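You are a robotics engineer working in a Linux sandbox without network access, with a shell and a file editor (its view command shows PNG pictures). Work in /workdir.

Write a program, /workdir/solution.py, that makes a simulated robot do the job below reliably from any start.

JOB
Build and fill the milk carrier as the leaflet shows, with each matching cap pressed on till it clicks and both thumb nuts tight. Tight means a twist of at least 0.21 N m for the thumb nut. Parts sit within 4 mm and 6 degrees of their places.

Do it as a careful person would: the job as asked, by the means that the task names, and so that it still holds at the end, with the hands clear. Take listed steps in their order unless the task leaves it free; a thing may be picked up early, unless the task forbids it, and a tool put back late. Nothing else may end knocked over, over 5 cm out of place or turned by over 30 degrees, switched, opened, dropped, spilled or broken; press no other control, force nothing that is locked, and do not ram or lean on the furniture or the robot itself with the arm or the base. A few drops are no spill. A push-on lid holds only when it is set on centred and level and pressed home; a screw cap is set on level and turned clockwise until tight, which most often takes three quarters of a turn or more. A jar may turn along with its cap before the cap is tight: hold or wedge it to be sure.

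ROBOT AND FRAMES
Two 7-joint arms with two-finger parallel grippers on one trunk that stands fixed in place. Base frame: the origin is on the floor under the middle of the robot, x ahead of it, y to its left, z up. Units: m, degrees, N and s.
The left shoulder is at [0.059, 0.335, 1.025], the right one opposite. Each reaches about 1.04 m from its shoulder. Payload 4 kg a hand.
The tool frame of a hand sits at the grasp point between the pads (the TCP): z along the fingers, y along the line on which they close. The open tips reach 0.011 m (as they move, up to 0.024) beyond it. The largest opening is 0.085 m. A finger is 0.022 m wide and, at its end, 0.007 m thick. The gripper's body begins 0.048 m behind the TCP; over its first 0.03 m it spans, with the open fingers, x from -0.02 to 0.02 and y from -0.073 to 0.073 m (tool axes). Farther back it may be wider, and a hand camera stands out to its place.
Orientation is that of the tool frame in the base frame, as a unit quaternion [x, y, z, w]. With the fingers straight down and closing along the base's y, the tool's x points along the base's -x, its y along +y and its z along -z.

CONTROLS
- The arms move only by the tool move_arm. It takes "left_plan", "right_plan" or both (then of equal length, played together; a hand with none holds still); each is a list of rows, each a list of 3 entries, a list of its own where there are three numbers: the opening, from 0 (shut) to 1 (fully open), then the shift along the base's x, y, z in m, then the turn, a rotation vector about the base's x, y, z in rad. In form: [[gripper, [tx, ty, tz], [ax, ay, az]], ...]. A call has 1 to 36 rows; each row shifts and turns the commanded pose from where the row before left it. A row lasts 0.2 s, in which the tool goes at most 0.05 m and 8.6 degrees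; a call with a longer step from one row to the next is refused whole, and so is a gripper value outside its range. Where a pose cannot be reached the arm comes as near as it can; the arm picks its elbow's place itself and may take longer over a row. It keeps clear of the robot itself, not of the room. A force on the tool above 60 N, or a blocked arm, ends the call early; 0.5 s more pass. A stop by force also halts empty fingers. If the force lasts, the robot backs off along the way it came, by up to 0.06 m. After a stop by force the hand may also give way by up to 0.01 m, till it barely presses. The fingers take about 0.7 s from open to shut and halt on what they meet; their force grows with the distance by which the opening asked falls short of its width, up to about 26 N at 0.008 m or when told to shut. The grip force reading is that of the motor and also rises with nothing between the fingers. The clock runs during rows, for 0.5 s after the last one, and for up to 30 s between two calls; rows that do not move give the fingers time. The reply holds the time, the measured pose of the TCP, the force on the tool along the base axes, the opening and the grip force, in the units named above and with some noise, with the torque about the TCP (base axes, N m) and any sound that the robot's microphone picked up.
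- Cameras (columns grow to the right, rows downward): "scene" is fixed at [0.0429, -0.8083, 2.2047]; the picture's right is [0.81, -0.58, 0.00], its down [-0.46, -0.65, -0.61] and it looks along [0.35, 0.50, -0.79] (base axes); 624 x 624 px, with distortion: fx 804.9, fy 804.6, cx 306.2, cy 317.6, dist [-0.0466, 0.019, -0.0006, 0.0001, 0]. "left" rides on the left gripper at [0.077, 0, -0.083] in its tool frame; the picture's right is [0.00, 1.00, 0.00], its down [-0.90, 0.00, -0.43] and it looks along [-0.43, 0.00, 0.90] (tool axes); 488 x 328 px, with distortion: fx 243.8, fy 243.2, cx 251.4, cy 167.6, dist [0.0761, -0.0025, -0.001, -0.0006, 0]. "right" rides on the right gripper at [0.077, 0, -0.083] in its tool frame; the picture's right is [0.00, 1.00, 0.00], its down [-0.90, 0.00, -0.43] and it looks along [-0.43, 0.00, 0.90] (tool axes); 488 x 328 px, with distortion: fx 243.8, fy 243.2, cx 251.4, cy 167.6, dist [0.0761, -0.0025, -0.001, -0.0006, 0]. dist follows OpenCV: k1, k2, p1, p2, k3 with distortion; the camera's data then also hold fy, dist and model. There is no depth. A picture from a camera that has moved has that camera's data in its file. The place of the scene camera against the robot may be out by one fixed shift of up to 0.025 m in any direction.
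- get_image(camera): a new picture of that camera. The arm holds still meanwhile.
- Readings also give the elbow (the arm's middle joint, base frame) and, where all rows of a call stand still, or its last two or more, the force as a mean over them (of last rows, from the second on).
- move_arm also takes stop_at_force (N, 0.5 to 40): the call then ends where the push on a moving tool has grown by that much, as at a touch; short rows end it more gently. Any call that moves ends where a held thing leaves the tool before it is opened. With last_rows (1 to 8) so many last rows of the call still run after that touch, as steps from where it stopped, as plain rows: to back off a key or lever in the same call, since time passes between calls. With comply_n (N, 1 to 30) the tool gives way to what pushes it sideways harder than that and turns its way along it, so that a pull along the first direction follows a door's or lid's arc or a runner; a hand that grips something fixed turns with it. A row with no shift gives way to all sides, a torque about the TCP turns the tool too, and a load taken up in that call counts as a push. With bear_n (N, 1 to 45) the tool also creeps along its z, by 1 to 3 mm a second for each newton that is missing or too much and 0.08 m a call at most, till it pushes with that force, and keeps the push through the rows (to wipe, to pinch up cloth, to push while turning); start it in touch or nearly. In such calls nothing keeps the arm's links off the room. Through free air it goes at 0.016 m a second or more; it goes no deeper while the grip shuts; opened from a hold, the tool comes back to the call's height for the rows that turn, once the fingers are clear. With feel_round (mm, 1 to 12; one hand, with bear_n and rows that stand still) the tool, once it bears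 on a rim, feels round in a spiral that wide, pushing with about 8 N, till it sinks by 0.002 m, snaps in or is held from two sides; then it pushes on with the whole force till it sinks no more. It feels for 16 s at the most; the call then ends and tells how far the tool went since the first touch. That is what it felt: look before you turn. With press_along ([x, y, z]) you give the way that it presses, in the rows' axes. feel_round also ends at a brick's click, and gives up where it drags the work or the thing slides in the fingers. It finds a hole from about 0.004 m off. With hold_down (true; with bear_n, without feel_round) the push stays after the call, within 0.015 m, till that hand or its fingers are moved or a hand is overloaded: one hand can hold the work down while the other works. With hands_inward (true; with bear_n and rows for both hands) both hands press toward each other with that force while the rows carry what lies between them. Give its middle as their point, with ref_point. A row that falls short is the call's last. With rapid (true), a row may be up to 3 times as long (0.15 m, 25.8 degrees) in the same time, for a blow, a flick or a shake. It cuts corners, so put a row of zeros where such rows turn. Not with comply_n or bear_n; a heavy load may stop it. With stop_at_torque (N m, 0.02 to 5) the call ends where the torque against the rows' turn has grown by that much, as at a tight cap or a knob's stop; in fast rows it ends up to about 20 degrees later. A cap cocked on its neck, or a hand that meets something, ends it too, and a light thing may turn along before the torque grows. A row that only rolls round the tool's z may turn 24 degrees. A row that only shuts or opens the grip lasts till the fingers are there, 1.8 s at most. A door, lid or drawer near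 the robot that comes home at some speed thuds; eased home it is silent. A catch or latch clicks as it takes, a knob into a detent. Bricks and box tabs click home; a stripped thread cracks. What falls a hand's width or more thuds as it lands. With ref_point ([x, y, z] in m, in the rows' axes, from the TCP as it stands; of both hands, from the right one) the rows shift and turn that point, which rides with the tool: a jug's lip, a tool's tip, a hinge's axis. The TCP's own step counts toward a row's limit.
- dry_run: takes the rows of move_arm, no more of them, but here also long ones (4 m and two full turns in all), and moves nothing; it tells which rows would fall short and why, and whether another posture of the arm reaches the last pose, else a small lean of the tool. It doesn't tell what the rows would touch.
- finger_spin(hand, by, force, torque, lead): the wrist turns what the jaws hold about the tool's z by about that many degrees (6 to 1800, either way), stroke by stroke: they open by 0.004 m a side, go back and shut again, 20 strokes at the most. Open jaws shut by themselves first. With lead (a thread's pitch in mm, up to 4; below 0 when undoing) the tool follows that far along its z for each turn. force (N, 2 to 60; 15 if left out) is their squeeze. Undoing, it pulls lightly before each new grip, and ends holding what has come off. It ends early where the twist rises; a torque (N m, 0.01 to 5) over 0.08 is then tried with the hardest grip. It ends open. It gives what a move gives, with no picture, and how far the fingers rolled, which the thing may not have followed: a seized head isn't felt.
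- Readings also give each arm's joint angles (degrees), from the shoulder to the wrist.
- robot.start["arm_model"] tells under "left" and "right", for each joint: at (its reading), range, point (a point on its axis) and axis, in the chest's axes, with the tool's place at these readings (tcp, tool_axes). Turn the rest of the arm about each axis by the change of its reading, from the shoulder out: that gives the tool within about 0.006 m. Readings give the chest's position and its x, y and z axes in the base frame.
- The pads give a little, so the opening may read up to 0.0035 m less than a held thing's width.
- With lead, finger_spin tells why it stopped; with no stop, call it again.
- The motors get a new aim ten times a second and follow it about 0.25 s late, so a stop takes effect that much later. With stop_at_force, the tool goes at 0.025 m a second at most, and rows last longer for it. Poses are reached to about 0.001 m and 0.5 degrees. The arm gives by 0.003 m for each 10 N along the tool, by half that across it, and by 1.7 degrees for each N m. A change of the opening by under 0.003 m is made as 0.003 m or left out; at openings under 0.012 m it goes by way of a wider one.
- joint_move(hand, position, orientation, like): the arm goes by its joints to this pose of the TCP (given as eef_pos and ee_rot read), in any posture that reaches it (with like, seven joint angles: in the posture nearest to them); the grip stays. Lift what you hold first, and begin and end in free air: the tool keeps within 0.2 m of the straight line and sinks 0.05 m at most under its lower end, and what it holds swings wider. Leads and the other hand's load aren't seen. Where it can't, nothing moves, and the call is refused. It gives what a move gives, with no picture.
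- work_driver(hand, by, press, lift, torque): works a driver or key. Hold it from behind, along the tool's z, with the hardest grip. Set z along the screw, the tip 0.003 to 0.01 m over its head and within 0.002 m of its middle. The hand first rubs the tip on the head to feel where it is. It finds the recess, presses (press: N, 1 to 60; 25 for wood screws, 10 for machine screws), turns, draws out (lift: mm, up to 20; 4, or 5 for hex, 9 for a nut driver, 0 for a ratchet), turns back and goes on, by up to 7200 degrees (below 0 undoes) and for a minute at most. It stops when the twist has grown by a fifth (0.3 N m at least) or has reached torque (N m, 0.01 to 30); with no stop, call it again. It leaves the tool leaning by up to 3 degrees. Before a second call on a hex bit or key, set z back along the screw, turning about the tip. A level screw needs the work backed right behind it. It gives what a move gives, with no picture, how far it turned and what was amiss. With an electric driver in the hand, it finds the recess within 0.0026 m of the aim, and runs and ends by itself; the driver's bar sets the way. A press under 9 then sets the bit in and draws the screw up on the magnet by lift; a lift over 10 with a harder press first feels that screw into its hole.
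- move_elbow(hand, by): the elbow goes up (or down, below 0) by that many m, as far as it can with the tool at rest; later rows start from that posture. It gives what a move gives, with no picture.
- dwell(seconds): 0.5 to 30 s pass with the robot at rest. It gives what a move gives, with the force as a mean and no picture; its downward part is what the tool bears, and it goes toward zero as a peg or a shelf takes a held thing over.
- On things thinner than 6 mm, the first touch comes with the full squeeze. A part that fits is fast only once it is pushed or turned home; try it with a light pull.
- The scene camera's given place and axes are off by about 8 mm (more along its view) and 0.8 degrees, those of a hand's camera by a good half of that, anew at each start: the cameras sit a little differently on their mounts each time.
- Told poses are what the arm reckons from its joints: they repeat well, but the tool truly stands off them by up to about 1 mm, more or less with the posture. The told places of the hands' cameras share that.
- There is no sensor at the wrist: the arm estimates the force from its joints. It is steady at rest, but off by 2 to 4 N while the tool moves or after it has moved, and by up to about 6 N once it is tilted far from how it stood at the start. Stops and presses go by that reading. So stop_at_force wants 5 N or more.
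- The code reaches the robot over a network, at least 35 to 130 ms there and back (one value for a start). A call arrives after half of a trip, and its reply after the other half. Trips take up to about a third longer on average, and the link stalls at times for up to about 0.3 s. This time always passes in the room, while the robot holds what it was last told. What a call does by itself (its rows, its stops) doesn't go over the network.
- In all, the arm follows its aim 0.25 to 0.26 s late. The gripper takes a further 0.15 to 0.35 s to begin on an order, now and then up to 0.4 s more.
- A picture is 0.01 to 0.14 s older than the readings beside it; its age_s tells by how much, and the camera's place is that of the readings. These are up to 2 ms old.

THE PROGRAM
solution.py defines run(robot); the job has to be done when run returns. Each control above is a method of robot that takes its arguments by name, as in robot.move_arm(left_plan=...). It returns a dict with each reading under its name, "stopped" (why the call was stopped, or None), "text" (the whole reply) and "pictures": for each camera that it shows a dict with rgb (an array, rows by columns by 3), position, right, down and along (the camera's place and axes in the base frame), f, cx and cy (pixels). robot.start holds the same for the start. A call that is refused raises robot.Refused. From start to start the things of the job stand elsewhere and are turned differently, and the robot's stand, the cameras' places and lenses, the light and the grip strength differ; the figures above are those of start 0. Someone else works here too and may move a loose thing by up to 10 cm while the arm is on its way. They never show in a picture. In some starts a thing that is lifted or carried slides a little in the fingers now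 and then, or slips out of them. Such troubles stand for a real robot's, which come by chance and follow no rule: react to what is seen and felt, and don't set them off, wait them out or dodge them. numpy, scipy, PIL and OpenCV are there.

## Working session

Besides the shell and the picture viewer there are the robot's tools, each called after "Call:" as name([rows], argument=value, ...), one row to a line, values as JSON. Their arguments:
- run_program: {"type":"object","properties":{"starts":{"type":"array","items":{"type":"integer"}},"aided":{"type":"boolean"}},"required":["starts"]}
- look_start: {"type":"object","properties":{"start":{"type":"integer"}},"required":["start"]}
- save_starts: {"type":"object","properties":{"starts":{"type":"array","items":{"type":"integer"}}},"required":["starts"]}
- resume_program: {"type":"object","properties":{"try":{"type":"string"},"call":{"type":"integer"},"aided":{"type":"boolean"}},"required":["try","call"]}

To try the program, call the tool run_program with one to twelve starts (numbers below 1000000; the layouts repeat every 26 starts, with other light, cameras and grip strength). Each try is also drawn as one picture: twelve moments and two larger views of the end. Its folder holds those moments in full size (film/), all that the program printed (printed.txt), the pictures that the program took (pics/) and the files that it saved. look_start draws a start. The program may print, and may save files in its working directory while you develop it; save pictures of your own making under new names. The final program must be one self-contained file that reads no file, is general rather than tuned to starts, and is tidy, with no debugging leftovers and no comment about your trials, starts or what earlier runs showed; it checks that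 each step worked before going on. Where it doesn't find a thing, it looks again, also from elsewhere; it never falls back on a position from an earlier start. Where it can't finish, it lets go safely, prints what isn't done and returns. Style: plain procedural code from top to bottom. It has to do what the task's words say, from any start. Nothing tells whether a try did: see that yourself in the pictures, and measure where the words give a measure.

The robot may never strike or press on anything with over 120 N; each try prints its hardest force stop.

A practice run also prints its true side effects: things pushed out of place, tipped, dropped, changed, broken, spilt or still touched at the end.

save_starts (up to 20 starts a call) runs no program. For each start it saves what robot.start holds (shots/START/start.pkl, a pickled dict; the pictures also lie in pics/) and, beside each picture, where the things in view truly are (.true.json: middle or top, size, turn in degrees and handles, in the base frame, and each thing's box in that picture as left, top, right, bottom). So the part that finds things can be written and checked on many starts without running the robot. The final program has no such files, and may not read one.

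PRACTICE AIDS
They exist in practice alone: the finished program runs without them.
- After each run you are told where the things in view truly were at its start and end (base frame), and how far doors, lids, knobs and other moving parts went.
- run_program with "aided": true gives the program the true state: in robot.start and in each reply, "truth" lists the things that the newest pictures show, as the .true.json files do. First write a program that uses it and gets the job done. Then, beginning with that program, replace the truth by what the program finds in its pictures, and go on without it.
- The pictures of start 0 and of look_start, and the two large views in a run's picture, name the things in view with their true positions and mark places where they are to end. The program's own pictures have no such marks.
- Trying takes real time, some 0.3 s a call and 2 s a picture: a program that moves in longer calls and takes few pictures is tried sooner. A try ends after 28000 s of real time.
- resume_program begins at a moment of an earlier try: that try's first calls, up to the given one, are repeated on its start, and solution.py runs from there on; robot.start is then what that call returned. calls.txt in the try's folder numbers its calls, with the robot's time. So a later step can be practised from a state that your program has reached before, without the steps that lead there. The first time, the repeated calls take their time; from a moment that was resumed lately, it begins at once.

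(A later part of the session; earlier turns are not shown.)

```bash
cd /workdir && cat src/f_handle.py
```

```text
# ---------------------------------------------------------------- taking and putting down

def apart(first, second):
    """The distance and the angle between two frames."""
    step = np.linalg.inv(first) @ second
    return np.linalg.norm(step[:3, 3]), np.linalg.norm(cv2.Rodrigues(step[:3, :3])[0])


def aim_at(side, where):
    """The pose for a tool frame near the hand's present one."""
    return pose_of(side, where, HANDS[side]["aim"][3])


def opening_for(name, side, grip):
    """The opening with which to come down over a thing: as wide as its neighbours let it be, in case it leans."""
    width, spare = HANDS[side]["hold"][:2]
    poses = poses_of(side, [backed(THINGS[name]["at"] @ grip, distance) for distance in (0, HOVER / 2, HOVER)])
    openings = np.minimum(width + 2 * spare + np.array([0.012, 0.008, 0.004]), WIDEST)
    return next((opening for opening in openings if room(poses, hand_boxes(opening), boxes_but(name, "table")).min() > 0.004), width + 2 * spare)


def close_in(name, side, grip):
    """Bring the open hand over the thing, looking on the way. Returns whether the thing is still where it was."""
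    before, opening = THINGS[name]["at"], opening_for(name, side, grip)
    hover = pose_of(side, backed(before @ grip, HOVER))
    rise = CRUISE + 0.01 - lowest(hover, hand_boxes(opening))[0]
    if rise > 0.02:
        travel(side, within_reach(side, hover + rise * UP), opening)
        if refresh([snap(side)]):
            return False
    travel(side, hover, opening)
    views = [snap(side)]
    spans = (0.003,) if THINGS[name]["on"] or is_astray(name) else (0.003, 0.012)
    if not locate(THINGS[name]["on"] or name, views, spans) and THINGS[name]["doubts"] < 2:
        find_again(name)
        return False
    shift, turn = apart(before, THINGS[name]["at"])
    return shift < 0.006 and turn < 6 * DEG and not refresh(views)


def between_pads(side, name, planned):
    """A thing's frame in the tool frame, once the pads have centred and squared it."""
    grip = np.linalg.inv(tool(side)) @ THINGS[name]["at"]
    square = np.eye(4)
    square[:3, :3] = cv2.Rodrigues(np.cross(grip[:3, :3] @ planned[:3, 1], [0, 1, 0]))[0]
    grip = square @ grip
    return frame(y=-placed(grip, planned[:3, 3])[1]) @ grip


def let_go(side):
    """Open the fingers a little and draw the hand back along them."""
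    width, spare = HANDS[side]["hold"][:2]
    HANDS[side]["holds"] = None
    move(side, opening=max(width + 2 * spare, 0.0125, HANDS[side]["opening"]), rest=2)
    move(side, aim_at(side, backed(frame_of(HANDS[side]["aim"]), HOVER)), step=0.01, rest=1)


def close_on(side, at):
    """Bring the open hand to this tool frame and shut it. Returns whether it holds something as wide as it should; if not, it draws back."""
    stopped = move(side, aim_at(side, backed(at, 0.8 * HOVER)), aim_at(side, at), step=0.005, rest=1, stop_at_force=8)
    if not stopped:
        move(side, opening=0.0, rest=2)
    if stopped or not is_held(side):
        STATE["misses"] += 1
        let_go(side)
        return False
    return True


def take(name, chosen):
    """Pick a thing up as planned. Returns whether it is in the hand."""
    side, grip = chosen["side"], chosen["grip"]
    HANDS[side]["hold"] = chosen["hold"]
    if not close_in(name, side, grip):
        return False
    if not close_on(side, THINGS[name]["at"] @ grip):
        find_fallen(name)
        return False
    HANDS[side].update(holds=name, grip=between_pads(side, name, grip), source=THINGS[name]["at"])
    THINGS[name].update(on=None, doubts=0)
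    STATE["misses"] = 0
    move(side, HANDS[side]["aim"] + chosen["hold"].lift * UP, step=0.005, stop_at_force=20)
    check_held(side)
    return True


def hand_over(name, taker):
    """Pass the held thing to the other hand. Returns whether that has it; if not, the thing is put down."""
    side, giver = taker["side"], other(taker["side"])
    HANDS[side]["hold"] = taker["hold"]
    travel(giver, holding_at(giver, taker["meeting"]))
    for _ in range(2):
        look_at_load(giver, snap(giver))
        go(side, pose_of(side, backed(THINGS[name]["at"] @ taker["grip"], HOVER)), opened_for(taker["hold"]))
        check_held(giver)
        if close_on(side, THINGS[name]["at"] @ taker["grip"]):
            HANDS[side].update(holds=name, grip=between_pads(side, name, taker["grip"]), source=None)
            let_go(giver)
            check_held(side)
            return True
    check_held(giver)
    put_back(giver)
    return False


def holding_at(side, where):
    """The pose that brings the held thing to this frame."""
    return pose_of(side, where @ np.linalg.inv(HANDS[side]["grip"]))


def look_at_load(side, view, ground=None):
    """Take from the view whether the held thing has slid down or turned between the pads.

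    Of the flat boards and the bar the camera sees only the top, which doesn't tell; they right themselves as they go in.
    Of an end board it tells enough only if the board is known to touch the ground at this height.
    """
    name, hand = HANDS[side]["holds"], HANDS[side]
    telling = side in STATE["sides"] and (ground or THINGS[name]["kind"] not in (*PLAIN, "end board"))
    seen = telling and trace(dict(view, rim=-30), name, 0.001)
    if not seen:
        return
    lever = max(0.03, 0.6 * np.linalg.norm(hand["grip"][:3, 3]))
    down = unit(view["tool"][2, :3] * [-1, 0, -1] + [0, 0, 0.05])
    farthest, aside = (60, 8) if ground else (40, 2)
    slips = np.array(list(itertools.product(np.arange(-24, farthest), np.arange(-500, 500, 1 / lever), np.arange(-aside, aside + 1)))) * 0.0005
    steps = frames_at(Rotation.from_rotvec(slips[:, 1:2] * [0, 1, 0]), slips[:, [0, 2]] @ [down, np.cross([0, 1, 0], down)])
    steps[:, :3, 3] += 0.012 * ([0, 0, 1] - steps[:, :3, 2])
    points = placed(hand["grip"], seen["points"])
    moves = np.array([shifts(seen, view["tool"] @ step @ hand["grip"]) for step in (frame(*0.002 * down), frame(tilt=(0, 0.002 / lever)))])
    weights = np.minimum(np.abs(moves).max(0) / 2, 1) ** 2 * (np.abs(seen["normal"][:, 1]) > 0.7 if ground else 1)
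    use = weights > 0.1
    merit = np.concatenate([edge_match(view, view["tool"] @ some, points[use], seen["normal"][use], weights[use]) for some in np.array_split(steps, 20)])
    if ground:
        boxes = (view["tool"] @ steps @ hand["grip"])[:, None] @ model_of(name)["boxes"]
        risen = boxes[:, 0, 2, 3] - boxes_of([name])[0, 2, 3]
        merit -= 200 * np.maximum(np.abs(lowest_of(boxes) - ground) - 0.0008, 0) + 60 * np.maximum(np.maximum(risen, -slips[:, 0]) - 0.0008, 0)
    sizes = np.abs(slips * [1, lever, 1])
    best = np.argmax(merit - np.minimum(sizes[:, :2], 0.003).sum(1) * 30 - sizes @ [3, 3, 20])
    if sizes[best, :2].max() > 0.0017 and merit[best] > merit[sizes[:, :2].max(1) < 0.0006].max() + 0.16:
        hand["grip"] = steps[best] @ hand["grip"]
        THINGS[name]["at"] = view["tool"] @ hand["grip"]


def put_down(side, spot):
    name = HANDS[side]["holds"]
    travel(side, holding_at(side, frame(z=0.035) @ spot))
    look_at_load(side, snap(side))
    move(side, holding_at(side, frame(z=0.008) @ spot), step=0.004, stop_at_force=8)
    move(side, holding_at(side, frame(z=-0.0015) @ spot), step=0.002, stop_at_force=8)
    doubtful = THINGS[name]["kind"] == "end board" or THINGS[name]["at"][2, 3] > spot[2, 3] + 0.004
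    let_go(side)
    THINGS[name]["at"] = spot
    if doubtful or not locate(name, [snap(side)]):
        find_fallen(name)


def ease_off(side):
    """Lower the held thing until it rests on something, and let it go."""
    move(side, HANDS[side]["aim"] + UP * (TABLE - HANDS[side]["aim"][2]), step=0.004, stop_at_force=8)
    let_go(side)


def put_back(side):
    """Put the held thing down where it was taken, or straight below if it came from the other hand."""
    name = HANDS[side]["holds"]
    if HANDS[side]["source"] is not None:
        return put_down(side, HANDS[side]["source"])
    park(other(side))
    ease_off(side)
    find_fallen(name)


def recover(name, side):
    """Find a thing again that has left the fingers."""
    let_go(side)
    find_fallen(name)


def finished(floor):
    """The boxes of the carrier with all its boards, standing there."""
    boards = [seat @ KINDS[of_kind]["boxes"] for of_kind, seats in SEATS.items() if of_kind not in LOOSE for seat in seats]
    return floor @ np.concatenate([KINDS["floor"]["boxes"], *boards])


def surroundings(floor):
    """The boxes of the fixed things and of the carrier, once it is built there."""
    return np.concatenate([boxes_of(["table", "leaflet", "rack"]), finished(floor)])


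def free_spots(name, keep_clear):
    """Places on the open table for a part: first those with room around them, near the arms and away from the table's edge."""
    model, table, views = model_of(name), THINGS["table"]["at"], STATE["survey"]
    yaws = np.arange(0, min(model["symmetry"], np.pi) or 0.1, 30 * DEG)
    spots = np.array([table @ frame(x, -y, model["height"] - TABLE, yaw) for x in np.arange(0.04, 0.4, 0.02) for y in np.arange(0.08, 1.1, 0.02) for yaw in yaws])
    distance = np.min([np.linalg.norm(spots[:, :2, 3] - HANDS[side]["shoulder"][:2], axis=1) for side in STATE["sides"]], axis=0)
    spots, distance = spots[distance < 0.82], distance[distance < 0.82]
    around = np.abs(model["boxes"][0, [0, 1], [0, 1]]).max() if not model["symmetry"] else model["boxes"][0, [0, 1], [0, 1]]
    hits, shown = probe(views, [cover_map(view, []) for view in views], probes((GREY, oblong(*(around + np.full(2, 0.02))), 0)),
                        np.column_stack([spots[:, :2, 3], np.full(len(spots), TABLE), np.arctan2(spots[:, 1, 0], spots[:, 0, 0])]), False)
    inside = np.linalg.inv(table) @ spots @ model["boxes"][0]
    on_table = ((hits > 0.3 * shown).all(1) | (inside[:, 1, 3] > -0.7)) & (inside[:, 0, 3] - np.abs(inside[:, 0, :3]).sum(1) > 0.015)
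    spots, distance = spots[on_table], distance[on_table]
    fixed = np.concatenate([boxes_but(name, "table"), boxes_of(["table"])[:1], keep_clear])
    free = np.concatenate([gaps(spots[first:first + 300, None] @ model["boxes"][:4], fixed, 0.07) for first in range(0, len(spots), 300)])
    merit = free - 0.25 * np.maximum(np.abs(distance - 0.56) - 0.1, 0) - 0.05 * np.linalg.norm(spots[:, :2, 3] - THINGS[name]["at"][:2, 3], axis=1)
    merit -= 0.7 * np.maximum(0.12 - (np.linalg.inv(table) @ spots)[:, 0, 3], 0)
    return [spots[i] for i in np.argsort(-merit) if free[i] > 0.015]


def good_spots(name, floor, keep_clear, seats):
    """Free spots from which a part can go to one of the seats, once the carrier stands at `floor`."""
    of_kind, others = THINGS[name]["kind"], boxes_but(name, "floor")
    later = np.concatenate([surroundings(floor), others[gaps(others[:, None], keep_clear) > 0.012]]) if of_kind in LOOSE else boxes_but(name)
    spots = free_spots(name, np.concatenate([finished(floor), keep_clear]))
    for spot in spots[:40:2] + spots[40::1 + len(spots) // 100]:
        onward = plan_seating(of_kind, spot, seats or SEATS[of_kind], floor, later)
        if onward and onward["merit"] > 0.01:
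            yield spot


def would_swing(name):
    """Whether a thing lies so far over that it would swing in the usual hold."""
    return THINGS[name]["kind"] in ("bottle", "block") and THINGS[name]["at"][2, 2] < 0.8


def ways_to_take(name, fixed):
    of_kind = THINGS[name]["kind"]
    holds = ([] if would_swing(name) else HOLDS[of_kind]) + (odd_holds(of_kind) if is_astray(name) else [])
    return grasps(of_kind, THINGS[name]["at"], fixed, holds, STATE["sides"])


def plan_aside(name, spots):
    """Grips, one for each hand in turn, by which a part comes to stand on one of the spots, and that spot; no grips if there is no way."""
    of_kind, where, fixed = THINGS[name]["kind"], THINGS[name]["at"], boxes_but(name)
    firsts = ways_to_take(name, fixed)
    holds, tried = list({id(first["hold"]): first["hold"] for first in firsts if first["grip"][2, 2] < -0.3}.values())[:24], []
    for spot in itertools.islice(spots, 0 if not firsts else 12 if is_astray(name) else None):
        tried.append(spot)
        chosen = holds and plan(of_kind, where, [[frame(z=0.035) @ spot, spot]], fixed, holds=holds)
        if chosen:
            return [chosen], chosen["way"][-1]
    for count, spot in itertools.product((0, 1), tried[::4]):
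        stages = [grasps(of_kind, None, fixed, odd_holds(of_kind), SIDES) for _ in range(count)] + [grasps(of_kind, spot, fixed, HOLDS[of_kind], SIDES)]
        for first in firsts[:6] + firsts[6::1 + len(firsts) // 8]:
            passes = plan_passes(first, where, stages, fixed)
            if passes:
                return [first, *passes], spot
    return [], None


def set_aside(name, floor, keep_clear=NOTHING, seats=None, depth=0):
    """Stand a part upright on a better spot. If its neighbours are in the hand's way, they are moved first."""
    for _ in range(6):
        chain, spot = plan_aside(name, good_spots(name, floor, keep_clear, seats))
        try:
            if chain and take(name, chain[0]) and all(hand_over(name, taker) for taker in chain[1:]):
                return put_down(chain[-1]["side"], spot)
        except Dropped as dropped:
            recover(*dropped.args)
        if not chain:
            near = [each for each in neighbours(name, 0.08) if not THINGS[each]["on"] or is_astray(name)]
            if not near or depth > 1:
                break
            freeing = [each for each in near if ways_to_take(name, boxes_but(name, each))]
            tallest = max(freeing or near, key=lambda each: np.ptp(model_of(each)["edges"][:, 2]) - apart(THINGS[name]["at"], THINGS[each]["at"])[0])
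            set_aside(tallest, floor, keep_clear, depth=depth + 1)
    raise Trouble(f"the {THINGS[name]['kind']} could not be moved to a better place")


# ---------------------------------------------------------------- making room to work

def ease_of_bar(where, later):
    """How well the bar can be taken from there."""
    chosen = plan_seating("bar", where, SEATS["bar"], THINGS["floor"]["at"], later) or plan("bar", where, [[where]], later)
    return chosen["merit"] if chosen else -1.0


def drawings(where, later):
    """Ways to draw the bar along its y, about pivots on its axis: how well it can be taken after each, and its frames."""
    for pivot in (10, 0.25, -0.25, 0.12, -0.12):
        for distance in np.arange(0.01, min(0.2, 0.6 * abs(pivot)), 0.01):
            frames = np.array([where @ frame(pivot, yaw=-part / pivot) @ frame(-pivot) for part in np.linspace(0, distance, 6)])
            if gaps(frames[None, -1:] @ KINDS["bar"]["boxes"], later[later[:, 2, 3] > TABLE])[0] < 0.004:
                break
            ease = ease_of_bar(frames[-1], later)
            yield ease - 0.02 * distance, frames, RAKE
            if ease > 0.015:
                break


def pushings(where, later):
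    """The same for ways to push it along its length, to where it can then be drawn."""
    for distance in (-0.15, -0.1, -0.05, 0.05, 0.1, 0.15):
        frames = np.array([where @ frame(part) for part in np.linspace(0, distance, 6)])
        if gaps(frames[None, 1:] @ KINDS["bar"]["boxes"], later[later[:, 2, 3] > TABLE])[0] > -0.004:
            yield max([-1.0] + [way[0] for way in drawings(frames[-1], later)]) - 0.003 - 0.02 * abs(distance), frames, 0.0


def sliding_path(side, frames, opening, fixed):
    """Poses that lead the bar through the frames, with open fingers behind it or shut ones at its end; None if there is no room."""
    best, most = None, 0.0015
    way = np.array([0, 1] if opening else [np.sign((np.linalg.inv(frames[0]) @ frames[-1])[0, 3]), 0])
    frames = [frames[0] @ frame(*-0.006 * way), *frames, frames[-1] @ frame(*-0.004 * way)]
    for place, first, last in itertools.product((0, -0.02, 0.02) if opening else (-0.133 * way[0],), range(10, 46, 5), range(0, 41, 10)):
        stops = []
        for where, lean in zip(frames, np.array([first, *np.linspace(first, last, len(frames) - 2), last]) * DEG):
            behind = way[1] * (0.0085 + 0.011 * np.tan(lean) + 0.011 * np.cos(lean))
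            stops.append(tips_at(where @ frame(place, -behind, 0.003 + 0.011 * np.sin(lean), -90 * DEG), lean, opening))
        path = poses_of(side, np.array([backed(stops[0], HOVER), *stops, backed(stops[-1], HOVER)]))
        inside = reach(side, path).min()
        if inside > 0.002:
            merit = min(room(path, hand_boxes(opening), fixed, 0.004).min(), inside) - 0.001 * first * DEG - 0.002 * abs(place)
            if merit > most:
                best, most = path, merit
    return best


def choose_slide(name, ways, least):
    """The best of the ways that a hand can follow: the loose things in its way, the bar's frames, the hand, its path and its opening."""
    options = []
    for merit, frames, opening in ways:
        in_way = [each for each in loose_things() if each != name and gaps(boxes_of([each])[None], frames @ KINDS["bar"]["boxes"][0])[0] < 0.012]
        if merit > least:
            options.append((merit - 0.003 * len(in_way), in_way, frames, opening))
    for _, in_way, frames, opening in sorted(options, key=lambda option: -option[0])[:15]:
        for side in by_distance(frames[-1, :3, 3], STATE["sides"]):
            path = sliding_path(side, frames, opening, boxes_but(name, *in_way))
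            if path is not None:
                return in_way, frames, side, path, opening
    return None


def draw_in(name, later):
    """Where the bar lies too far off to be taken, slide it nearer with the finger tips. Returns whether anything was moved."""
    for count in range(8):
        if THINGS[name]["at"][:2, 1] @ THINGS[name]["at"][:2, 3] > 0:
            THINGS[name]["at"] = THINGS[name]["at"] @ frame(yaw=np.pi)
        where = THINGS[name]["at"]
        ease = ease_of_bar(where, later)
        slide = ease < 0.01 and (choose_slide(name, drawings(where, later), max(ease, 0) + 0.003)
                                 or ease < 0.004 and choose_slide(name, pushings(where, later), max(ease, -0.003)))
        if not slide:
            return count > 0
        in_way, frames, side, path, opening = slide
        if in_way:
            set_aside(in_way[0], THINGS["floor"]["at"], frames @ KINDS["bar"]["boxes"][0])
            continue
        travel(side, path[0], opening)
        views = [snap(side)]
        if locate(name, views) and apart(where, THINGS[name]["at"])[0] < 0.004:
            move(side, *path[1:-1], step=0.005, turn=3 * DEG, stop_at_force=10)
            move(side, aim_at(side, backed(frame_of(HANDS[side]["aim"]), HOVER)), step=0.01, rest=1)
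            THINGS[name]["at"], views = frames[-1], [snap(side)]
        if not locate(name, views):
            find_again(name)
    return True


def is_workable(floor):
    """Whether the arms reach every seat of the boards and nuts with the floor standing there."""
    for of_kind in ("end board", "side board", "nut"):
        for seat in SEATS[of_kind]:
            sources = [floor @ seat] if of_kind == "nut" else [THINGS["rack"]["at"] @ frame(0, y, z) for _, k, y, z in RACK if k == of_kind]
            chosen = plan_seating(of_kind, sources[0], [seat], floor, NOTHING)
            if not chosen or chosen["merit"] < 0.014:
                return False
    return True


def working_place():
    """Where the floor is to stand: where it is, or else near the table's front edge, beside the rack."""
    floor, table = THINGS["floor"]["at"], THINGS["table"]["at"]
    if is_workable(floor):
        return floor
    beside = (np.linalg.inv(table) @ THINGS["rack"]["at"])[1, 3] - 0.2
    places = [table @ frame(0.12, beside - shift, 0.016, 4 * DEG) for shift in np.arange(0, 0.12, 0.005)]
    return next(place for place in places if gaps((place @ KINDS["floor"]["boxes"])[None], boxes_of(["rack"]))[0] > 0.02)


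def floor_path(goal, count):
    start = THINGS["floor"]["at"]
    turn = wrapped(yaw_of(goal) - yaw_of(start))
    return np.array([frame(*(start[:3, 3] + t * (goal - start)[:3, 3]), yaw_of(start) + t * turn) for t in np.linspace(0, 1, count)])


def shift_floor(goal):
    """Take the floor by its two rods and carry it to the goal, just above the table."""
    views = watch(THINGS["floor"]["at"][:3, 3], 0.33)
    if not locate("floor", views):
        return find_again("floor")
    if refresh(views):
        return
    grips, costs = grips_of(HOLDS["floor"][0])
    path, holds = floor_path(goal, 28), {}
    for side, y in zip(SIDES, (ROD, -ROD)):
        options, HANDS[side]["hold"] = frame(0, y) @ grips, HOLDS["floor"][0]
        merit = rate(side, HOLDS["floor"][0], path[[0, -1]] @ options[:, None], 0, boxes_but(*members("floor"))) - costs
        if not np.isfinite(merit.max()):
            raise Trouble("the rods of the floor are out of reach")
        holds[side] = options[np.argmax(merit)]
    for side in by_distance(HANDS["left"]["aim"]):
        go(side, pose_of(side, backed(path[0] @ holds[side], HOVER)), 0.026)
    if locate("floor", [snap(side) for side in SIDES]) and apart(path[0], THINGS["floor"]["at"])[0] < 0.006:
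        path = floor_path(goal, 28)
        stopped = [move(side, aim_at(side, path[0] @ holds[side]), step=0.005, stop_at_force=8) for side in SIDES]
        if not any(stopped):
            for side in SIDES:
                HANDS[side]["opening"] = 0.0
            play({side: np.tile(HANDS[side]["aim"], (6, 1)) for side in SIDES})
            if all(is_held(side) for side in SIDES):
                lifted = np.array([frame(z=0.003) @ path[0], *(frame(z=0.006) @ path), frame(z=0.003) @ path[-1], path[-1], path[-1]])
                play({side: np.vstack([HANDS[side]["aim"], poses_of(side, lifted @ holds[side])]) for side in SIDES}, stop_at_force=25)
                left, right = (placed(tool(side) @ np.linalg.inv(holds[side]), [0, y, 0]) for side, y in zip(SIDES, (ROD, -ROD)))
                set_frame("floor", frame(*(left + right)[:2] / 2, TABLE + 0.016, np.arctan2((right - left)[0], (left - right)[1])))
        for side in SIDES:
            let_go(side)
        locate("floor", [snap(side) for side in SIDES])


def make_room():
    """Move the floor to where the arms can work on it, and move the loose things that would be out of their reach."""
    goal = working_place()
    for _ in range(4):
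        if apart(goal, THINGS["floor"]["at"])[0] < 0.008:
            break
        swept = floor_path(goal, 6) @ KINDS["floor"]["boxes"][0]
        for name in loose_things():
            if gaps(boxes_of([name])[None], swept)[0] < 0.012:
                set_aside(name, goal, swept)
        shift_floor(goal)
    floor = THINGS["floor"]["at"]
    later = np.concatenate([surroundings(floor), [floor @ box(-0.055, 0.055, -0.07, 0.07, 0, 0.145)]])
    for name in loose_things():
        of_kind, where = THINGS[name]["kind"], THINGS[name]["at"]
        if of_kind == "bar":
            draw_in(name, later)
        elif not plan(of_kind, where, [[where]], later, np.arange(-30, 31, 5)):
            set_aside(name, floor)
```

View /workdir/runs/039_start177/film.png

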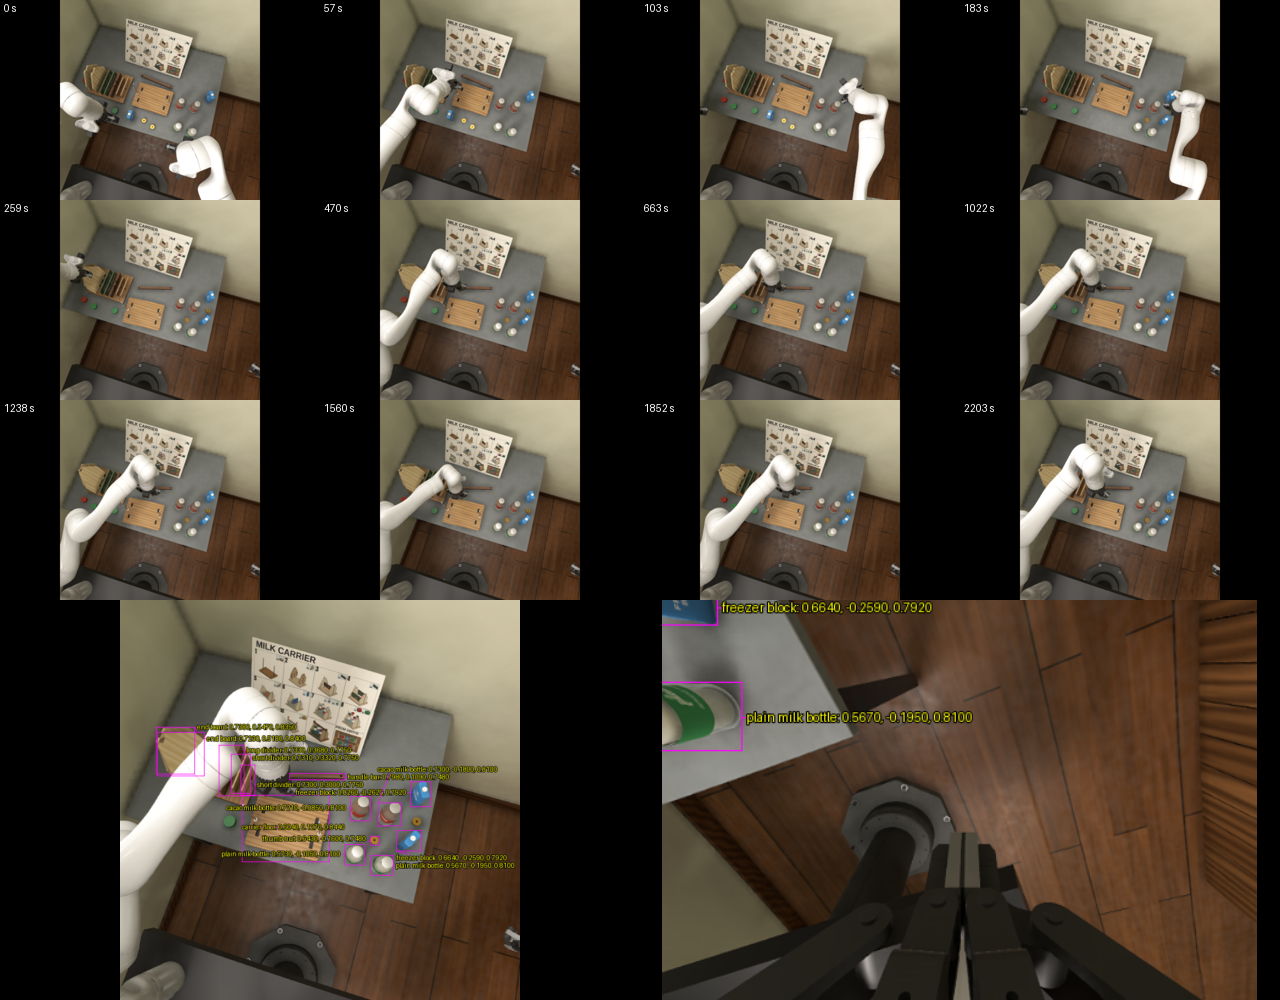

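```bash
cd /workdir && cat src/c_wvision2.py && cat src/g_build.py
```

```text
# ---------------------------------------------------------------- finding a thing however it lies

OUTLOOKS = unit(DICE.normal(size=(400, 3)))


def rays_of(view, pixels):
    fx, fy, cx, cy, *lens = view["lens"]
    flat = cv2.undistortPoints(np.reshape(pixels, (-1, 1, 2)).astype(float), np.array([[fx, 0, cx], [0, fy, cy], [0, 0, 1]]), np.array(lens))
    return unit(np.dstack([flat, np.ones((len(flat), 1))]) @ eye_of(view)[:3, :3].T).reshape(*np.shape(pixels)[:-1], 3)


def with_depths(view, boxes):
    """The view with each pixel's distance to the nearest of these boxes or of the fingers."""
    eye, rays = eye_of(view)[:3, 3], rays_of(view, np.indices(view["image"].shape[1::-1]).T[::2, ::2])
    depths = np.full(rays.shape[:2], 9.0)
    for inverse in np.linalg.inv(np.concatenate([boxes, view["hand"]])):
        start, step = placed(inverse, eye), rays @ inverse[:3, :3].T + 1e-12
        near, far = ((-np.sign(step) - start) / step).max(2), ((np.sign(step) - start) / step).min(2)
        depths = np.where((0 < near) & (near < far), np.minimum(depths, near), depths)
    return dict(view, depths=cv2.erode(depths, np.ones((2, 2))))


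def in_sight(view, points):
    """The pixels of points, and whether they lie in the picture with nothing known in front of them."""
    pixels, inside = project(view, points)
    pixels = np.where(inside[..., None], pixels, 0)
    u, v = np.moveaxis((pixels / 2).astype(int), -1, 0)
    return pixels, inside & (np.linalg.norm(points - eye_of(view)[:3, 3], axis=-1) < view["depths"][v, u] + 0.005)


def on_edges(view, points, along):
    """How well points lie on edges of the picture that run along their directions, and whether they are in sight."""
    pixels, seen = in_sight(view, points)
    tangent = unit(project(view, points + 0.001 * along)[0] - pixels)
    return edge_strength(view, pixels, tangent[..., ::-1] * [-1, 1]), seen


def has_colour(view, points, tint):
    pixels, seen = in_sight(view, points)
    u, v = np.moveaxis((pixels + 0.5).astype(int), -1, 0)
    return seen & ((colour_map(view)[v, u] & abs(tint) > 0) == (tint > 0)), seen


def lines_in(view):
    """The rays to the two ends of each straight edge in a picture, other than those of the fingers."""
    large = cv2.resize(view["image"], None, fx=2, fy=2, interpolation=cv2.INTER_CUBIC)
    found = [cv2.createLineSegmentDetector().detect(np.clip(16 * np.sqrt(np.abs(large[..., k])), 0, 255).astype(np.uint8))[0] for k in (0, 2)]
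    ends = np.concatenate([np.zeros((0, 2, 2))] + [lines.reshape(-1, 2, 2) for lines in found if lines is not None]) / 2 - 0.25
    u, v = (ends.mean(1) / 2).astype(int).T
    return rays_of(view, ends[(np.linalg.norm(ends[:, 0] - ends[:, 1], axis=1) > 10) & (view["depths"][v, u] > 0.135)])


def spans(rays, sights):
    """Whether each sight runs between the two rays that go with it."""
    return (sights[..., None, :] * rays).sum(-1).min(-1) > (rays[..., 0, :] * rays[..., 1, :]).sum(-1)


def stray_edges(views, middle, radius, known):
    """The straight edges in space that several views show around a place and that lie on nothing known, best first.

    Any two lines from two views may make an edge; the best edges use up the lines that show them.
    """
    lines = [lines_in(view) for view in views]
    rays, eyes = np.concatenate(lines), np.repeat([eye_of(view)[:3, 3] for view in views], list(map(len, lines)), axis=0)
    planes, pairs, ends = unit(np.cross(rays[:, 0], rays[:, 1])), [], []
    for i in range(len(rays)):
        reaches = (planes * (eyes - eyes[i])).sum(1)[:, None] / (planes @ rays[i].T + 1e-12)
        edges = eyes[i] + reaches[..., None] * rays[i]
        good = (np.abs(planes @ planes[i]) < 0.985) & (reaches.min(1) > 0.05) & spans(rays, unit(edges.mean(1) - eyes))
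        good &= (np.linalg.norm(edges - middle, axis=2).max(1) < radius + 0.1) & (edges[..., 2].min(1) > TABLE - 0.004)
        pairs += [(i, j) for j in np.flatnonzero(good)]
        ends.extend(edges[good])
    pairs, ends = np.reshape(pairs, (-1, 2)).astype(int), np.reshape(ends, (-1, 2, 3))
    steps = ends[:, 1:] - ends[:, :1]
    points = ends[:, :1] + np.linspace(0.05, 0.95, 9)[:, None] * steps
    looks = (on_edges(view, points, unit(steps)) for view in views)
    merit = (sum(((match - 0.3) * seen).mean(1) for match, seen in looks) - 0.8) * np.linalg.norm(steps[:, 0], axis=1) ** 0.5
    order, kept = np.argsort(-merit)[:np.sum(merit > 0)], []
    while len(order) and len(kept) < 40:
        sights = unit(ends[order[0]] - eyes[:, None])
        in_plane = np.abs(rays @ unit(np.cross(sights[:, 0], sights[:, 1]))[..., None]).max((1, 2)) < 0.005
        used = in_plane & spans(sights, unit(rays.sum(1)))
        if np.median(clear_of(points[order[0]], known)) > 0.003:
            kept.append(ends[order[0]])
        order = order[1:][~used[pairs[order[1:]]].any(1)]
    return kept


def frames_on_edges(model, edges):
    """Frames that put a thing's edge on one of these, and a face next to it through another one, or else level or upright."""
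    rows, found = model["edges"], [NOTHING]
    own = np.tile(np.eye(4), (4, len(rows), 1, 1))
    for k, (sign, face) in enumerate(itertools.product((-1, 1), (6, 9))):
        along, normal = sign * rows[:, 3:6], rows[:, face:face + 3]
        own[k, :, :3] = np.stack([along, np.cross(normal, along), normal, rows[:, :3]], -1)
    own = own.reshape(-1, 4, 4)
    beside = [(edge, edge + 0.013 * unit(np.cross(edge[1] - edge[0], [0, 0, s]))) for edge in edges[:8] for s in (-1, 1)]
    for first, second in [*itertools.permutations(edges, 2), *beside, *((edge, edge - [0, 0, 0.013]) for edge in edges[:8])]:
        along, between_them = unit(first[1] - first[0]), second - first.mean(0)
        normal = np.cross(along, between_them)
        normal = normal[np.argmax(np.linalg.norm(normal, axis=1))]
        if np.linalg.norm(normal) > 0.012 and np.abs(between_them @ unit(normal)).max() < 0.004:
            for normal in (unit(normal), -unit(normal)):
                pair = np.eye(4)
                pair[:3] = np.column_stack([along, np.cross(normal, along), normal, first.mean(0)])
                ends = own[:, :3] @ np.linalg.inv(pair) @ np.vstack([np.vstack([first, second]).T, np.ones(4)])
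                fits = ((ends > rows[:, :3].min(0)[:, None] - 0.003) & (ends < rows[:, :3].max(0)[:, None] + 0.003)).all((1, 2))
                found.append(pair @ np.linalg.inv(own[fits]) if normal[2] > -0.3 else NOTHING)
    return np.concatenate(found)


def dyes_of(name):
    return [(colours(THINGS[name]["paint"]) if tint == PAINT else tint, np.array(points)) for tint, points in DYES[THINGS[name]["kind"]]]


def heart_of(name):
    return frame(*dyes_of(name)[0][1].mean(0))


def coloured_points(name, views, middle, radius, step):
    """The points over the table around a place, outside all known things, that have a thing's colour in the views."""
    points = np.mgrid[-radius:radius:step, -radius:radius:step, 0.006:0.22:step].reshape(3, -1).T + [*middle[:2], TABLE]
    points = points[(placed(np.linalg.inv(THINGS["table"]["at"]), points)[:, :2] * [1, -1]).min(1) > -0.01]
    hits, shown = np.sum([has_colour(view, points, dyes_of(name)[0][0]) for view in views], axis=0)
    points = points[(hits > 1) & (hits > 0.6 * shown)]
    return points[clear_of(points, boxes_but(name)) > 0.001]


def coloured_patches(name, views, middle):
    """Up to three places on the table at which the views show a thing's colour on something unknown, the nearest ones first."""
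    points = coloured_points(name, [with_depths(view, boxes_but(name)) for view in views], middle, 0.7, 0.008)
    points, places = points[points[:, 2] < TABLE + 0.05], []
    counts = cKDTree(points).query_ball_point(points, 0.016, return_length=True)
    merit = np.minimum(counts, 12) / (0.3 + np.linalg.norm(points - middle, axis=1))
    for point in points[np.argsort(-merit)]:
        if len(places) < 3 and all(np.linalg.norm(point - place) > 0.09 for place in places):
            places.append(point)
    return places


def frames_on_colour(name, points):
    """Frames, turned at random, that put a thing's coloured skin at some of the points."""
    if not len(points):
        return NOTHING
    frames = random_frames(DICE.choice(points, 20000))
    frames[:, :3, 3:] -= frames[:, :3, :3] @ DICE.choice(dyes_of(name)[0][1], len(frames))[..., None]
    return frames


def levelled(name, frames, ups):
    """The frames turned about the thing's heart, so that these directions in it point up."""
    axes = np.cross(unit(ups), frames[:, 2, :3])
    turn = frames_at(Rotation.from_rotvec(unit(axes) * np.arcsin(np.linalg.norm(axes, axis=1, keepdims=True))))
    return frames @ heart_of(name) @ turn @ np.linalg.inv(heart_of(name))


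def laid_down(name, frames):
    """The frames with the thing turned onto its nearest face and set on the table."""
    ups = frames[:, 2, :3]
    frames = levelled(name, frames, ups * (np.abs(ups) == np.abs(ups).max(1, keepdims=True)))
    frames[:, 2, 3] += TABLE - lowest_of(frames[:, None] @ model_of(name)["boxes"])
    return frames


def marks_of(name, count):
    """So many of a thing's edge points and its coloured points, each set with a table of the outlooks from which the thing doesn't hide them."""
    def exposed(points):
        return np.array([~hidden(eye, points, model["boxes"], 0.005) for eye in 0.3 * OUTLOOKS + heart_of(name)[:3, 3]])

    model = model_of(name)
    rows = model["edges"][np.linspace(0, len(model["edges"]) - 1, min(count, len(model["edges"]))).astype(int)]
    return rows, exposed(rows[:, :3]), [(tint, points, exposed(points)) for tint, points in dyes_of(name)]


def likeness(name, views, frames, marks):
    """For each frame, by how much the edges and colours that the views show of the thing outweigh those that are missing."""
    rows, exposed, dyes = marks
    axes, merit = frames[:, :3, :3].transpose(0, 2, 1), np.zeros(len(frames))
    points, along, first, second = (rows[:, k:k + 3] @ axes for k in (0, 3, 6, 9))
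    points += frames[:, None, :3, 3]
    for view in views:
        eye = eye_of(view)[:3, 3]
        outlook = np.argmax((axes @ (eye - (frames @ heart_of(name))[:, :3, 3])[..., None])[..., 0] @ OUTLOOKS.T, axis=1)
        first_shows, second_shows = (first * (eye - points)).sum(2) > 0, (second * (eye - points)).sum(2) > 0
        shows = np.where((rows[:, 6:9] * rows[:, 9:12]).sum(1) < 0.87, first_shows | second_shows, first_shows ^ second_shows)
        match, seen = on_edges(view, points, along)
        merit += ((match - 0.25) * (shows & seen & exposed[outlook])).mean(1)
        for tint, dyed, bare in dyes:
            hits, seen = has_colour(view, dyed @ axes + frames[:, None, :3, 3], tint)
            merit += 0.4 * ((hits - 0.8 * seen) * bare[outlook]).mean(1)
    return merit / len(views)


def unrest(name, frames):
    """By how much a thing at each frame would hang in the air, or else be inside another one without having fallen into its place.

    It may have pushed other loose things aside.
    """
    boxes = frames[:, None] @ model_of(name)["boxes"]
    steps = np.linalg.inv(THINGS[name]["at"]) @ frames
    fallen = (np.linalg.norm(steps[:, :2, 3], axis=1) < 0.005) & (steps[:, 2, 2] > 0.99)
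    yielding = [each for each in loose_things() if model_of(each) is not model_of(name)]
    inside = np.min([gaps(boxes, boxes_but(name, "rack", "floor", *yielding)), gaps(boxes, boxes_of(["rack", "floor"])) + 0.015,
                     np.maximum(gaps(boxes, boxes_of(yielding)), -0.004)], axis=0)
    return np.maximum(gaps(boxes, boxes_but(name)), -inside * ~fallen)


def likeliest(name, views, frames):
    """The likeliest frame for a thing, bred from these by keeping the best ones, flipping them and stirring them."""
    points = model_of(name)["edges"][:, :3]
    heart, size, few, many = heart_of(name), np.ptp(points, axis=0).max() / 2, marks_of(name, 50), marks_of(name, 250)
    flips = np.array([frame(), frame(tilt=(np.pi, 0)), frame(tilt=(0, np.pi)), frame(yaw=np.pi), frame(tilt=(np.pi / 2, 0))])
    for spread in (0.004, 0.003, 0.002, 0.0015, 0.001, 0.001, 0.0007, 0.0005, 0):
        merit = np.concatenate([likeness(name, views, some, few if len(frames) > 10000 else many) for some in np.array_split(frames, 1 + len(frames) // 1000)])
        best = np.argsort(-merit)[:1500]
        frames, merit = frames[best], merit[best] - 12 * np.maximum(unrest(name, frames[best]) - 0.002 - spread, 0)
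        if not spread:
            return frames[np.argmax(merit)], merit.max()
        order = np.argsort(-merit)
        cells = np.round(((frames[order] @ heart)[:, :3] * [size * bool(model_of(name)["symmetry"]), 0, size, 1]).reshape(-1, 12) / 0.004)
        frames = frames[order[np.sort(np.unique(cells, axis=0, return_index=True)[1])][:int(20 + 30000 * spread)]]
        twirl, shift = DICE.normal(size=(2, len(frames) * 24, 3)) * spread
        stirs = frames_at(Rotation.from_rotvec(twirl / size), shift / 2).reshape(-1, 24, 4, 4)
        stirs[:, :len(flips)] = flips
        frames = (frames[:, None] @ heart @ stirs @ np.linalg.inv(heart)).reshape(-1, 4, 4)


def settle(name, views):
    """Fit a thing to its edges every way, and lay it level where it very nearly is."""
    model = model_of(name)
    size = np.ptp(model["edges"][:, :3], axis=0).max() / 2
    align(name, views, 0.001, np.diag([1, 1, 1, 1 / size, 1 / size, 1 / size])[:6 if model["symmetry"] else 5])
    where = THINGS[name]["at"][None]
    THINGS[name]["at"] = levelled(name, where, where[:, 2, :3] * (np.abs(where[:, 2, :3]) > 0.04 + 0.002 / size))[0]
    height = lowest_of(boxes_of([name])) - TABLE
    if height < 0.003:
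        THINGS[name]["at"] = frame(z=-height) @ THINGS[name]["at"]
    if THINGS[name]["kind"] == "bar" and THINGS[name]["at"][2, 2] < 0:
        THINGS[name]["at"] = THINGS[name]["at"] @ frame(z=0.016, tilt=(np.pi, 0))
    align(name, views, 0.001)


def find_leans(views, lost):
    """Take from several views how the flat boards lean in the rack's slots, in case the lost part has knocked them."""
    slots = {name: frame(0, y, z) for name, of_kind, y, z in RACK if of_kind in PLAIN and THINGS[name]["on"] == "rack"}
    views = [with_depths(view, boxes_but(lost, *slots)) for view in views]
    leans = np.array([frame(x / 1000, y / 1000, 0.0065, tilt=(lean * DEG, 0)) @ frame(z=-0.0065)
                      for x, y, lean in itertools.product(range(-3, 4), range(-2, 3), range(-14, 15))])
    for name, slot in slots.items():
        frames = THINGS["rack"]["at"] @ slot @ leans
        merit = likeness(name, views, frames, marks_of(name, 120))
        if merit.max() > 0.1 and apart(THINGS[name]["at"], frames[np.argmax(merit)])[1] > 3.5 * DEG:
            THINGS[name]["at"] = frames[np.argmax(merit)]


def examine(name, views, middle, radius):
    """Look for a part around a place, however it lies. Returns whether the views show it."""
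    known = boxes_but(name)
    views = [with_depths(view, known) for view in views]
    frames = np.array([frame(z=-depth) @ THINGS[name]["at"] for depth in np.arange(0, 0.2, 0.002)])
    if model_of(name)["symmetry"]:
        frames = np.concatenate([frames, frames_on_edges(model_of(name), stray_edges(views, middle, radius, known))])
    if THINGS[name]["kind"] in ("block", "bottle", "cap", "nut"):
        frames = np.concatenate([frames, frames_on_colour(name, coloured_points(name, views, middle, radius, 0.005))])
    where, merit = likeliest(name, views, np.concatenate([frames, laid_down(name, frames)]))
    if merit > 0.08:
        THINGS[name].update(at=where, on=None)
        settle(name, views)
    return merit > 0.08


# ---------------------------------------------------------------- building

TAPS = [(0, 0), (0, 0.8), (0, -0.8), (1.3, 0), (-1.3, 0), (0, 1.6), (0, -1.6), (1.3, 0.8), (-1.3, -0.8), (1.3, -0.8), (-1.3, 0.8),
        (2.6, 0), (-2.6, 0), (0, 2.4), (0, -2.4)]
TIGHT = 0.3


def held_at(side):
    return THINGS[HANDS[side]["holds"]]["at"]


def steer(side, where):
    """Bring the held part to this frame, going by the arm's readings."""
    for _ in range(4):
        now = held_at(side)
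        shift, turn = where[:3, 3] - now[:3, 3], apart(now, where)[1]
        if np.linalg.norm(shift * [1, 1, 0.3]) < 0.00045 and turn < 0.45 * DEG:
            return
        aim, step = HANDS[side]["aim"], where @ np.linalg.inv(now) if turn > 0.3 * DEG else frame(*shift)
        share = 1.0 if np.linalg.norm(shift) > 0.002 else 0.6
        if move(side, aim + share * (aim_at(side, step @ frame_of(aim)) - aim), step=0.004, turn=3 * DEG, stop_at_force=8):
            return


def line_up(side, base, where):
    """Hold the part at this frame on the base, going by what the camera sees of both. Returns whether the carrier is where it was."""
    views = [snap(side)]
    look_at_load(side, views[0])
    if not locate("floor", views):
        search_edges("floor", views, 0.12, 35 * DEG)
        return False
    if base != "floor":
        locate(base, views, (0.002,))
    steer(side, THINGS[base]["at"] @ where)
    return True


def height_over(side, seat):
    return held_at(side)[2, 3] - seat[2, 3]


def lower(side, seat, height, force=8):
    """Lower the held part to this height over its seat. Returns the height that it came to."""
    move(side, HANDS[side]["aim"] - UP * (height_over(side, seat) - height), step=0.004, rest=1, stop_at_force=force)
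    check_held(side)
    return height_over(side, seat)


def tap_in(side, seat, goal, slack, highest=np.inf):
    """Lower the held part to a height over its seat, and feel for the way by light taps where it catches."""
    caught, tap = lower(side, seat, goal - 0.001), 0
    while caught > goal + slack:
        if tap == len(TAPS) or tap and caught > highest:
            return False
        move(side, HANDS[side]["aim"] + 0.003 * UP, step=0.003)
        steer(side, seat @ frame(*np.array(TAPS[tap]) / 1000, caught + 0.002))
        height = lower(side, seat, goal - 0.001, 8 if tap else 14)
        caught, tap = (height, 0) if height < caught - 0.0025 else (caught, tap + 1)
    return True


def push_home(side, seat):
    """Push the held part down into its seat. It may have slid down in the fingers, so it is in once it has passed the last place where it can catch.

    An end board that catches higher up than its tenons are long has to be sounded again.
    """
    if not tap_in(side, seat, 0.0, *{"end board": (0.006, 0.0155), "nut": (0.008,), "bar": (0.012,)}.get(THINGS[HANDS[side]["holds"]]["kind"], (0.024,))):
        return False
    lower(side, seat, -0.012, 10)
    return True


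def press_on(side, seat):
    """Set the held cap on its bottle and press it. Returns whether it clicked."""
    clicks = STATE["clicks"]
    lower(side, seat, -0.004)
    if STATE["clicks"] == clicks:
        lower(side, seat, -0.02, 35)
    return STATE["clicks"] > clicks


def spin(side, name, degrees, torque):
    """Turn the nut between the fingers. Returns whether the twist rose to the torque."""
    HANDS[side].update(holds=None, opening=0.042)
    reply = take_reply(STATE["robot"].finger_spin(hand=side, by=degrees, force=15, torque=torque, lead=1.0))
    HANDS[side]["aim"] = read_pose(side)
    height = (np.linalg.inv(THINGS["floor"]["at"]) @ THINGS[name]["at"])[2, 3]
    THINGS[name]["at"] = frame(z=-min(reply["fingers rolled"] / 360000, height - 0.176)) @ THINGS[name]["at"]
    return "torque asked" in str(reply["stopped"])


def tighten(name):
    """Run a started nut down and make it tight."""
    where = THINGS[name]["at"]
    chosen = plan("nut", where, [[where]], boxes_but(name, "floor"), (0,))
    if not chosen:
        raise Trouble("a thumb nut is out of reach")
    side = chosen["side"]
    HANDS[side]["hold"] = chosen["hold"]
    travel(side, pose_of(side, backed(where @ chosen["grip"], HOVER)), 0.042)
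    if not locate("floor", [snap(side)]):
        raise Trouble("the carrier is not where it was")
    move(side, aim_at(side, THINGS[name]["at"] @ chosen["grip"] @ frame(z=-0.002)), step=0.005, rest=1, stop_at_force=8)
    tight = any(spin(side, name, 1080, TIGHT) for _ in range(3))
    let_go(side)
    if not tight:
        raise Trouble("a thumb nut did not come tight")


def sound(side):
    """Touch the carrier's floor with the held end board, to learn how it hangs in the fingers."""
    floor = THINGS["floor"]["at"]
    lower(side, floor, 0.0)
    look_at_load(side, snap(side), floor[2, 3])
    move(side, HANDS[side]["aim"] + 0.014 * UP, step=0.005)


def insert(side, base, way):
    """Lead the held part along its way on the base and make it fast. Returns whether it got there."""
    of_kind = THINGS[HANDS[side]["holds"]]["kind"]
    travel(side, holding_at(side, THINGS[base]["at"] @ way[0]))
    if not line_up(side, base, way[0]):
        return False
    if of_kind == "end board":
        sound(side)
    for where in way[1:-1]:
        move(side, holding_at(side, THINGS[base]["at"] @ where), step=0.004, turn=4 * DEG, stop_at_force=8)
        check_held(side)
        if not line_up(side, base, where):
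            return False
    if of_kind == "short divider":
        if not (tap_in(side, THINGS[base]["at"] @ way[-1], 0.046, 0.008) and line_up(side, base, way[-1] @ frame(z=0.045))):
            return False
    return (press_on if of_kind == "cap" else push_home)(side, THINGS[base]["at"] @ way[-1])


def withdraw(side, base, way):
    """Lift the held part back along its way."""
    for where in THINGS[base]["at"] @ way[-2::-1]:
        if where[2, 3] > held_at(side)[2, 3]:
            move(side, HANDS[side]["aim"] + UP * (where - held_at(side))[2, 3], step=0.004, stop_at_force=25)
            move(side, holding_at(side, where), step=0.004, turn=4 * DEG, stop_at_force=8)
    check_held(side)


def is_at(name, where):
    """Whether a thing is at this frame, as nearly as the leaflet asks."""
    step = np.linalg.inv(where) @ THINGS[name]["at"]
    symmetry = model_of(name)["symmetry"]
    turn = max(np.arccos(min(step[2, 2], 1)), abs(wrapped(yaw_of(step), symmetry)) if symmetry else 0)
    return max(np.linalg.norm(step[:2, 3]), abs(step[2, 3])) < 0.004 and turn < 5.5 * DEG


def bring(name, side, base, way):
    """Put the held part in its place, let it go and look at it. Returns whether it went in; if not, it is put back."""
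    of_kind = THINGS[name]["kind"]
    for _ in range(4 if of_kind == "end board" else 2):
        if insert(side, base, way):
            THINGS[name].update(on="floor", at=THINGS[base]["at"] @ way[-1])
            if of_kind == "nut":
                spin(side, name, 900, 0.08)
            let_go(side)
            views = [snap(side)]
            locate("floor", views)
            if not (locate(name, views, (0.003,)) and is_at(name, THINGS[base]["at"] @ way[-1])):
                look_for(name, middle_of(name), 0.12)
            return True
        withdraw(side, base, way)
    STATE["misses"] += 1
    put_back(side)
    if not locate("floor", watch(THINGS["floor"]["at"][:3, 3], 0.36)):
        find_again("floor")
    return False


def seat_part(of_kind, seat, paint=None, base="floor"):
    """Bring a part of this kind, and of this colour, to its seat on the base."""
    for _ in range(12):
        names = [name for name, thing in THINGS.items() if thing["kind"] == of_kind and thing["on"] != "floor" and thing.get("paint") == paint]
        where, went_in = THINGS[base]["at"], False
        options = [(plan_seating(of_kind, THINGS[name]["at"], [seat], where, boxes_but(name)), name) for name in list(filter(is_astray, names)) or names]
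        chosen, name = max(options, key=lambda option: option[0]["merit"] if option[0] else -np.inf)
        try:
            if chosen and not would_swing(name):
                went_in = take(name, chosen) and bring(name, chosen["side"], base, np.linalg.inv(where) @ chosen["way"])
            elif of_kind != "bar" or is_astray(name) or ways_to_take(name, boxes_but(name)) or not draw_in(name, boxes_but(name)):
                set_aside(name, THINGS["floor"]["at"], seats=[np.linalg.inv(THINGS["floor"]["at"]) @ where @ seat])
        except Dropped as dropped:
            recover(*dropped.args)
            went_in = of_kind not in ("cap", "nut")
        if went_in:
            THINGS[name]["on"] = "floor" if is_at(name, THINGS[base]["at"] @ seat) else None
        if THINGS[name]["on"] == "floor":
            return
    raise Trouble(f"the {of_kind} could not be seated")


def steps():
    """The leaflet's steps after the floor, in their order."""
    for of_kind in ("end board", "long divider", "side board", "short divider", "block"):
        for seat in SEATS[of_kind]:
            yield of_kind, seat
    for x, y, paint in BOTTLE_SEATS:
        yield "bottle", frame(x, y), paint
    for name in named("bottle"):
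        yield "cap", frame(z=0.128), THINGS[name]["paint"], name
    for of_kind in ("bar", "nut"):
        for seat in SEATS[of_kind]:
            yield of_kind, seat


def build():
    """Do the steps that are left. Both nuts are started before either is tightened, so that the bar stays level."""
    for step in itertools.islice(steps(), len(members("floor")) - 1, None):
        seat_part(*step)
    first, second = sorted(named("nut"), key=lambda name: apart(tool("left"), THINGS[name]["at"])[0])
    for name in (first, second, first):
        tighten(name)


def clear_hands():
    """Put back what a hand still holds, and draw both hands back."""
    for side in sorted(SIDES, key=lambda side: not HANDS[side]["holds"]):
        try:
            if HANDS[side]["holds"]:
                put_back(side)
            park(side)
        except Dropped as dropped:
            recover(*dropped.args)
            park(side)


def give_up(reason):
    """Lower what is still held until it rests, let it go and tell what is left to do."""
    for side, hand in HANDS.items():
        if hand["holds"]:
            ease_off(side)
        if hand["aim"][2] < 1.05:
            move(side, within_reach(side, hand["aim"] + UP * (1.05 - hand["aim"][2])), step=0.005, stop_at_force=8)
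    seated = [THINGS[name]["kind"] for name in members("floor")[1:]]
    left = [f"{len(seats) - seated.count(of_kind)} x {of_kind}" for of_kind, seats in SEATS.items() if seated.count(of_kind) < len(seats)]
    print(f"Not finished: {reason}. Not in place: {', '.join(left) or 'nothing'}. The thumb nuts are not known to be tight.")


def run(robot):
    begin(robot)
    reason, done = None, False
    for _ in range(4):
        try:
            if "survey" in STATE:
                clear_hands()
                complete(STATE["survey"])
            else:
                survey()
            if not done:
                make_room()
                build()
                done = True
            return clear_hands()
        except Exception as trouble:
            reason = trouble
    if not done:
        give_up(reason)
```

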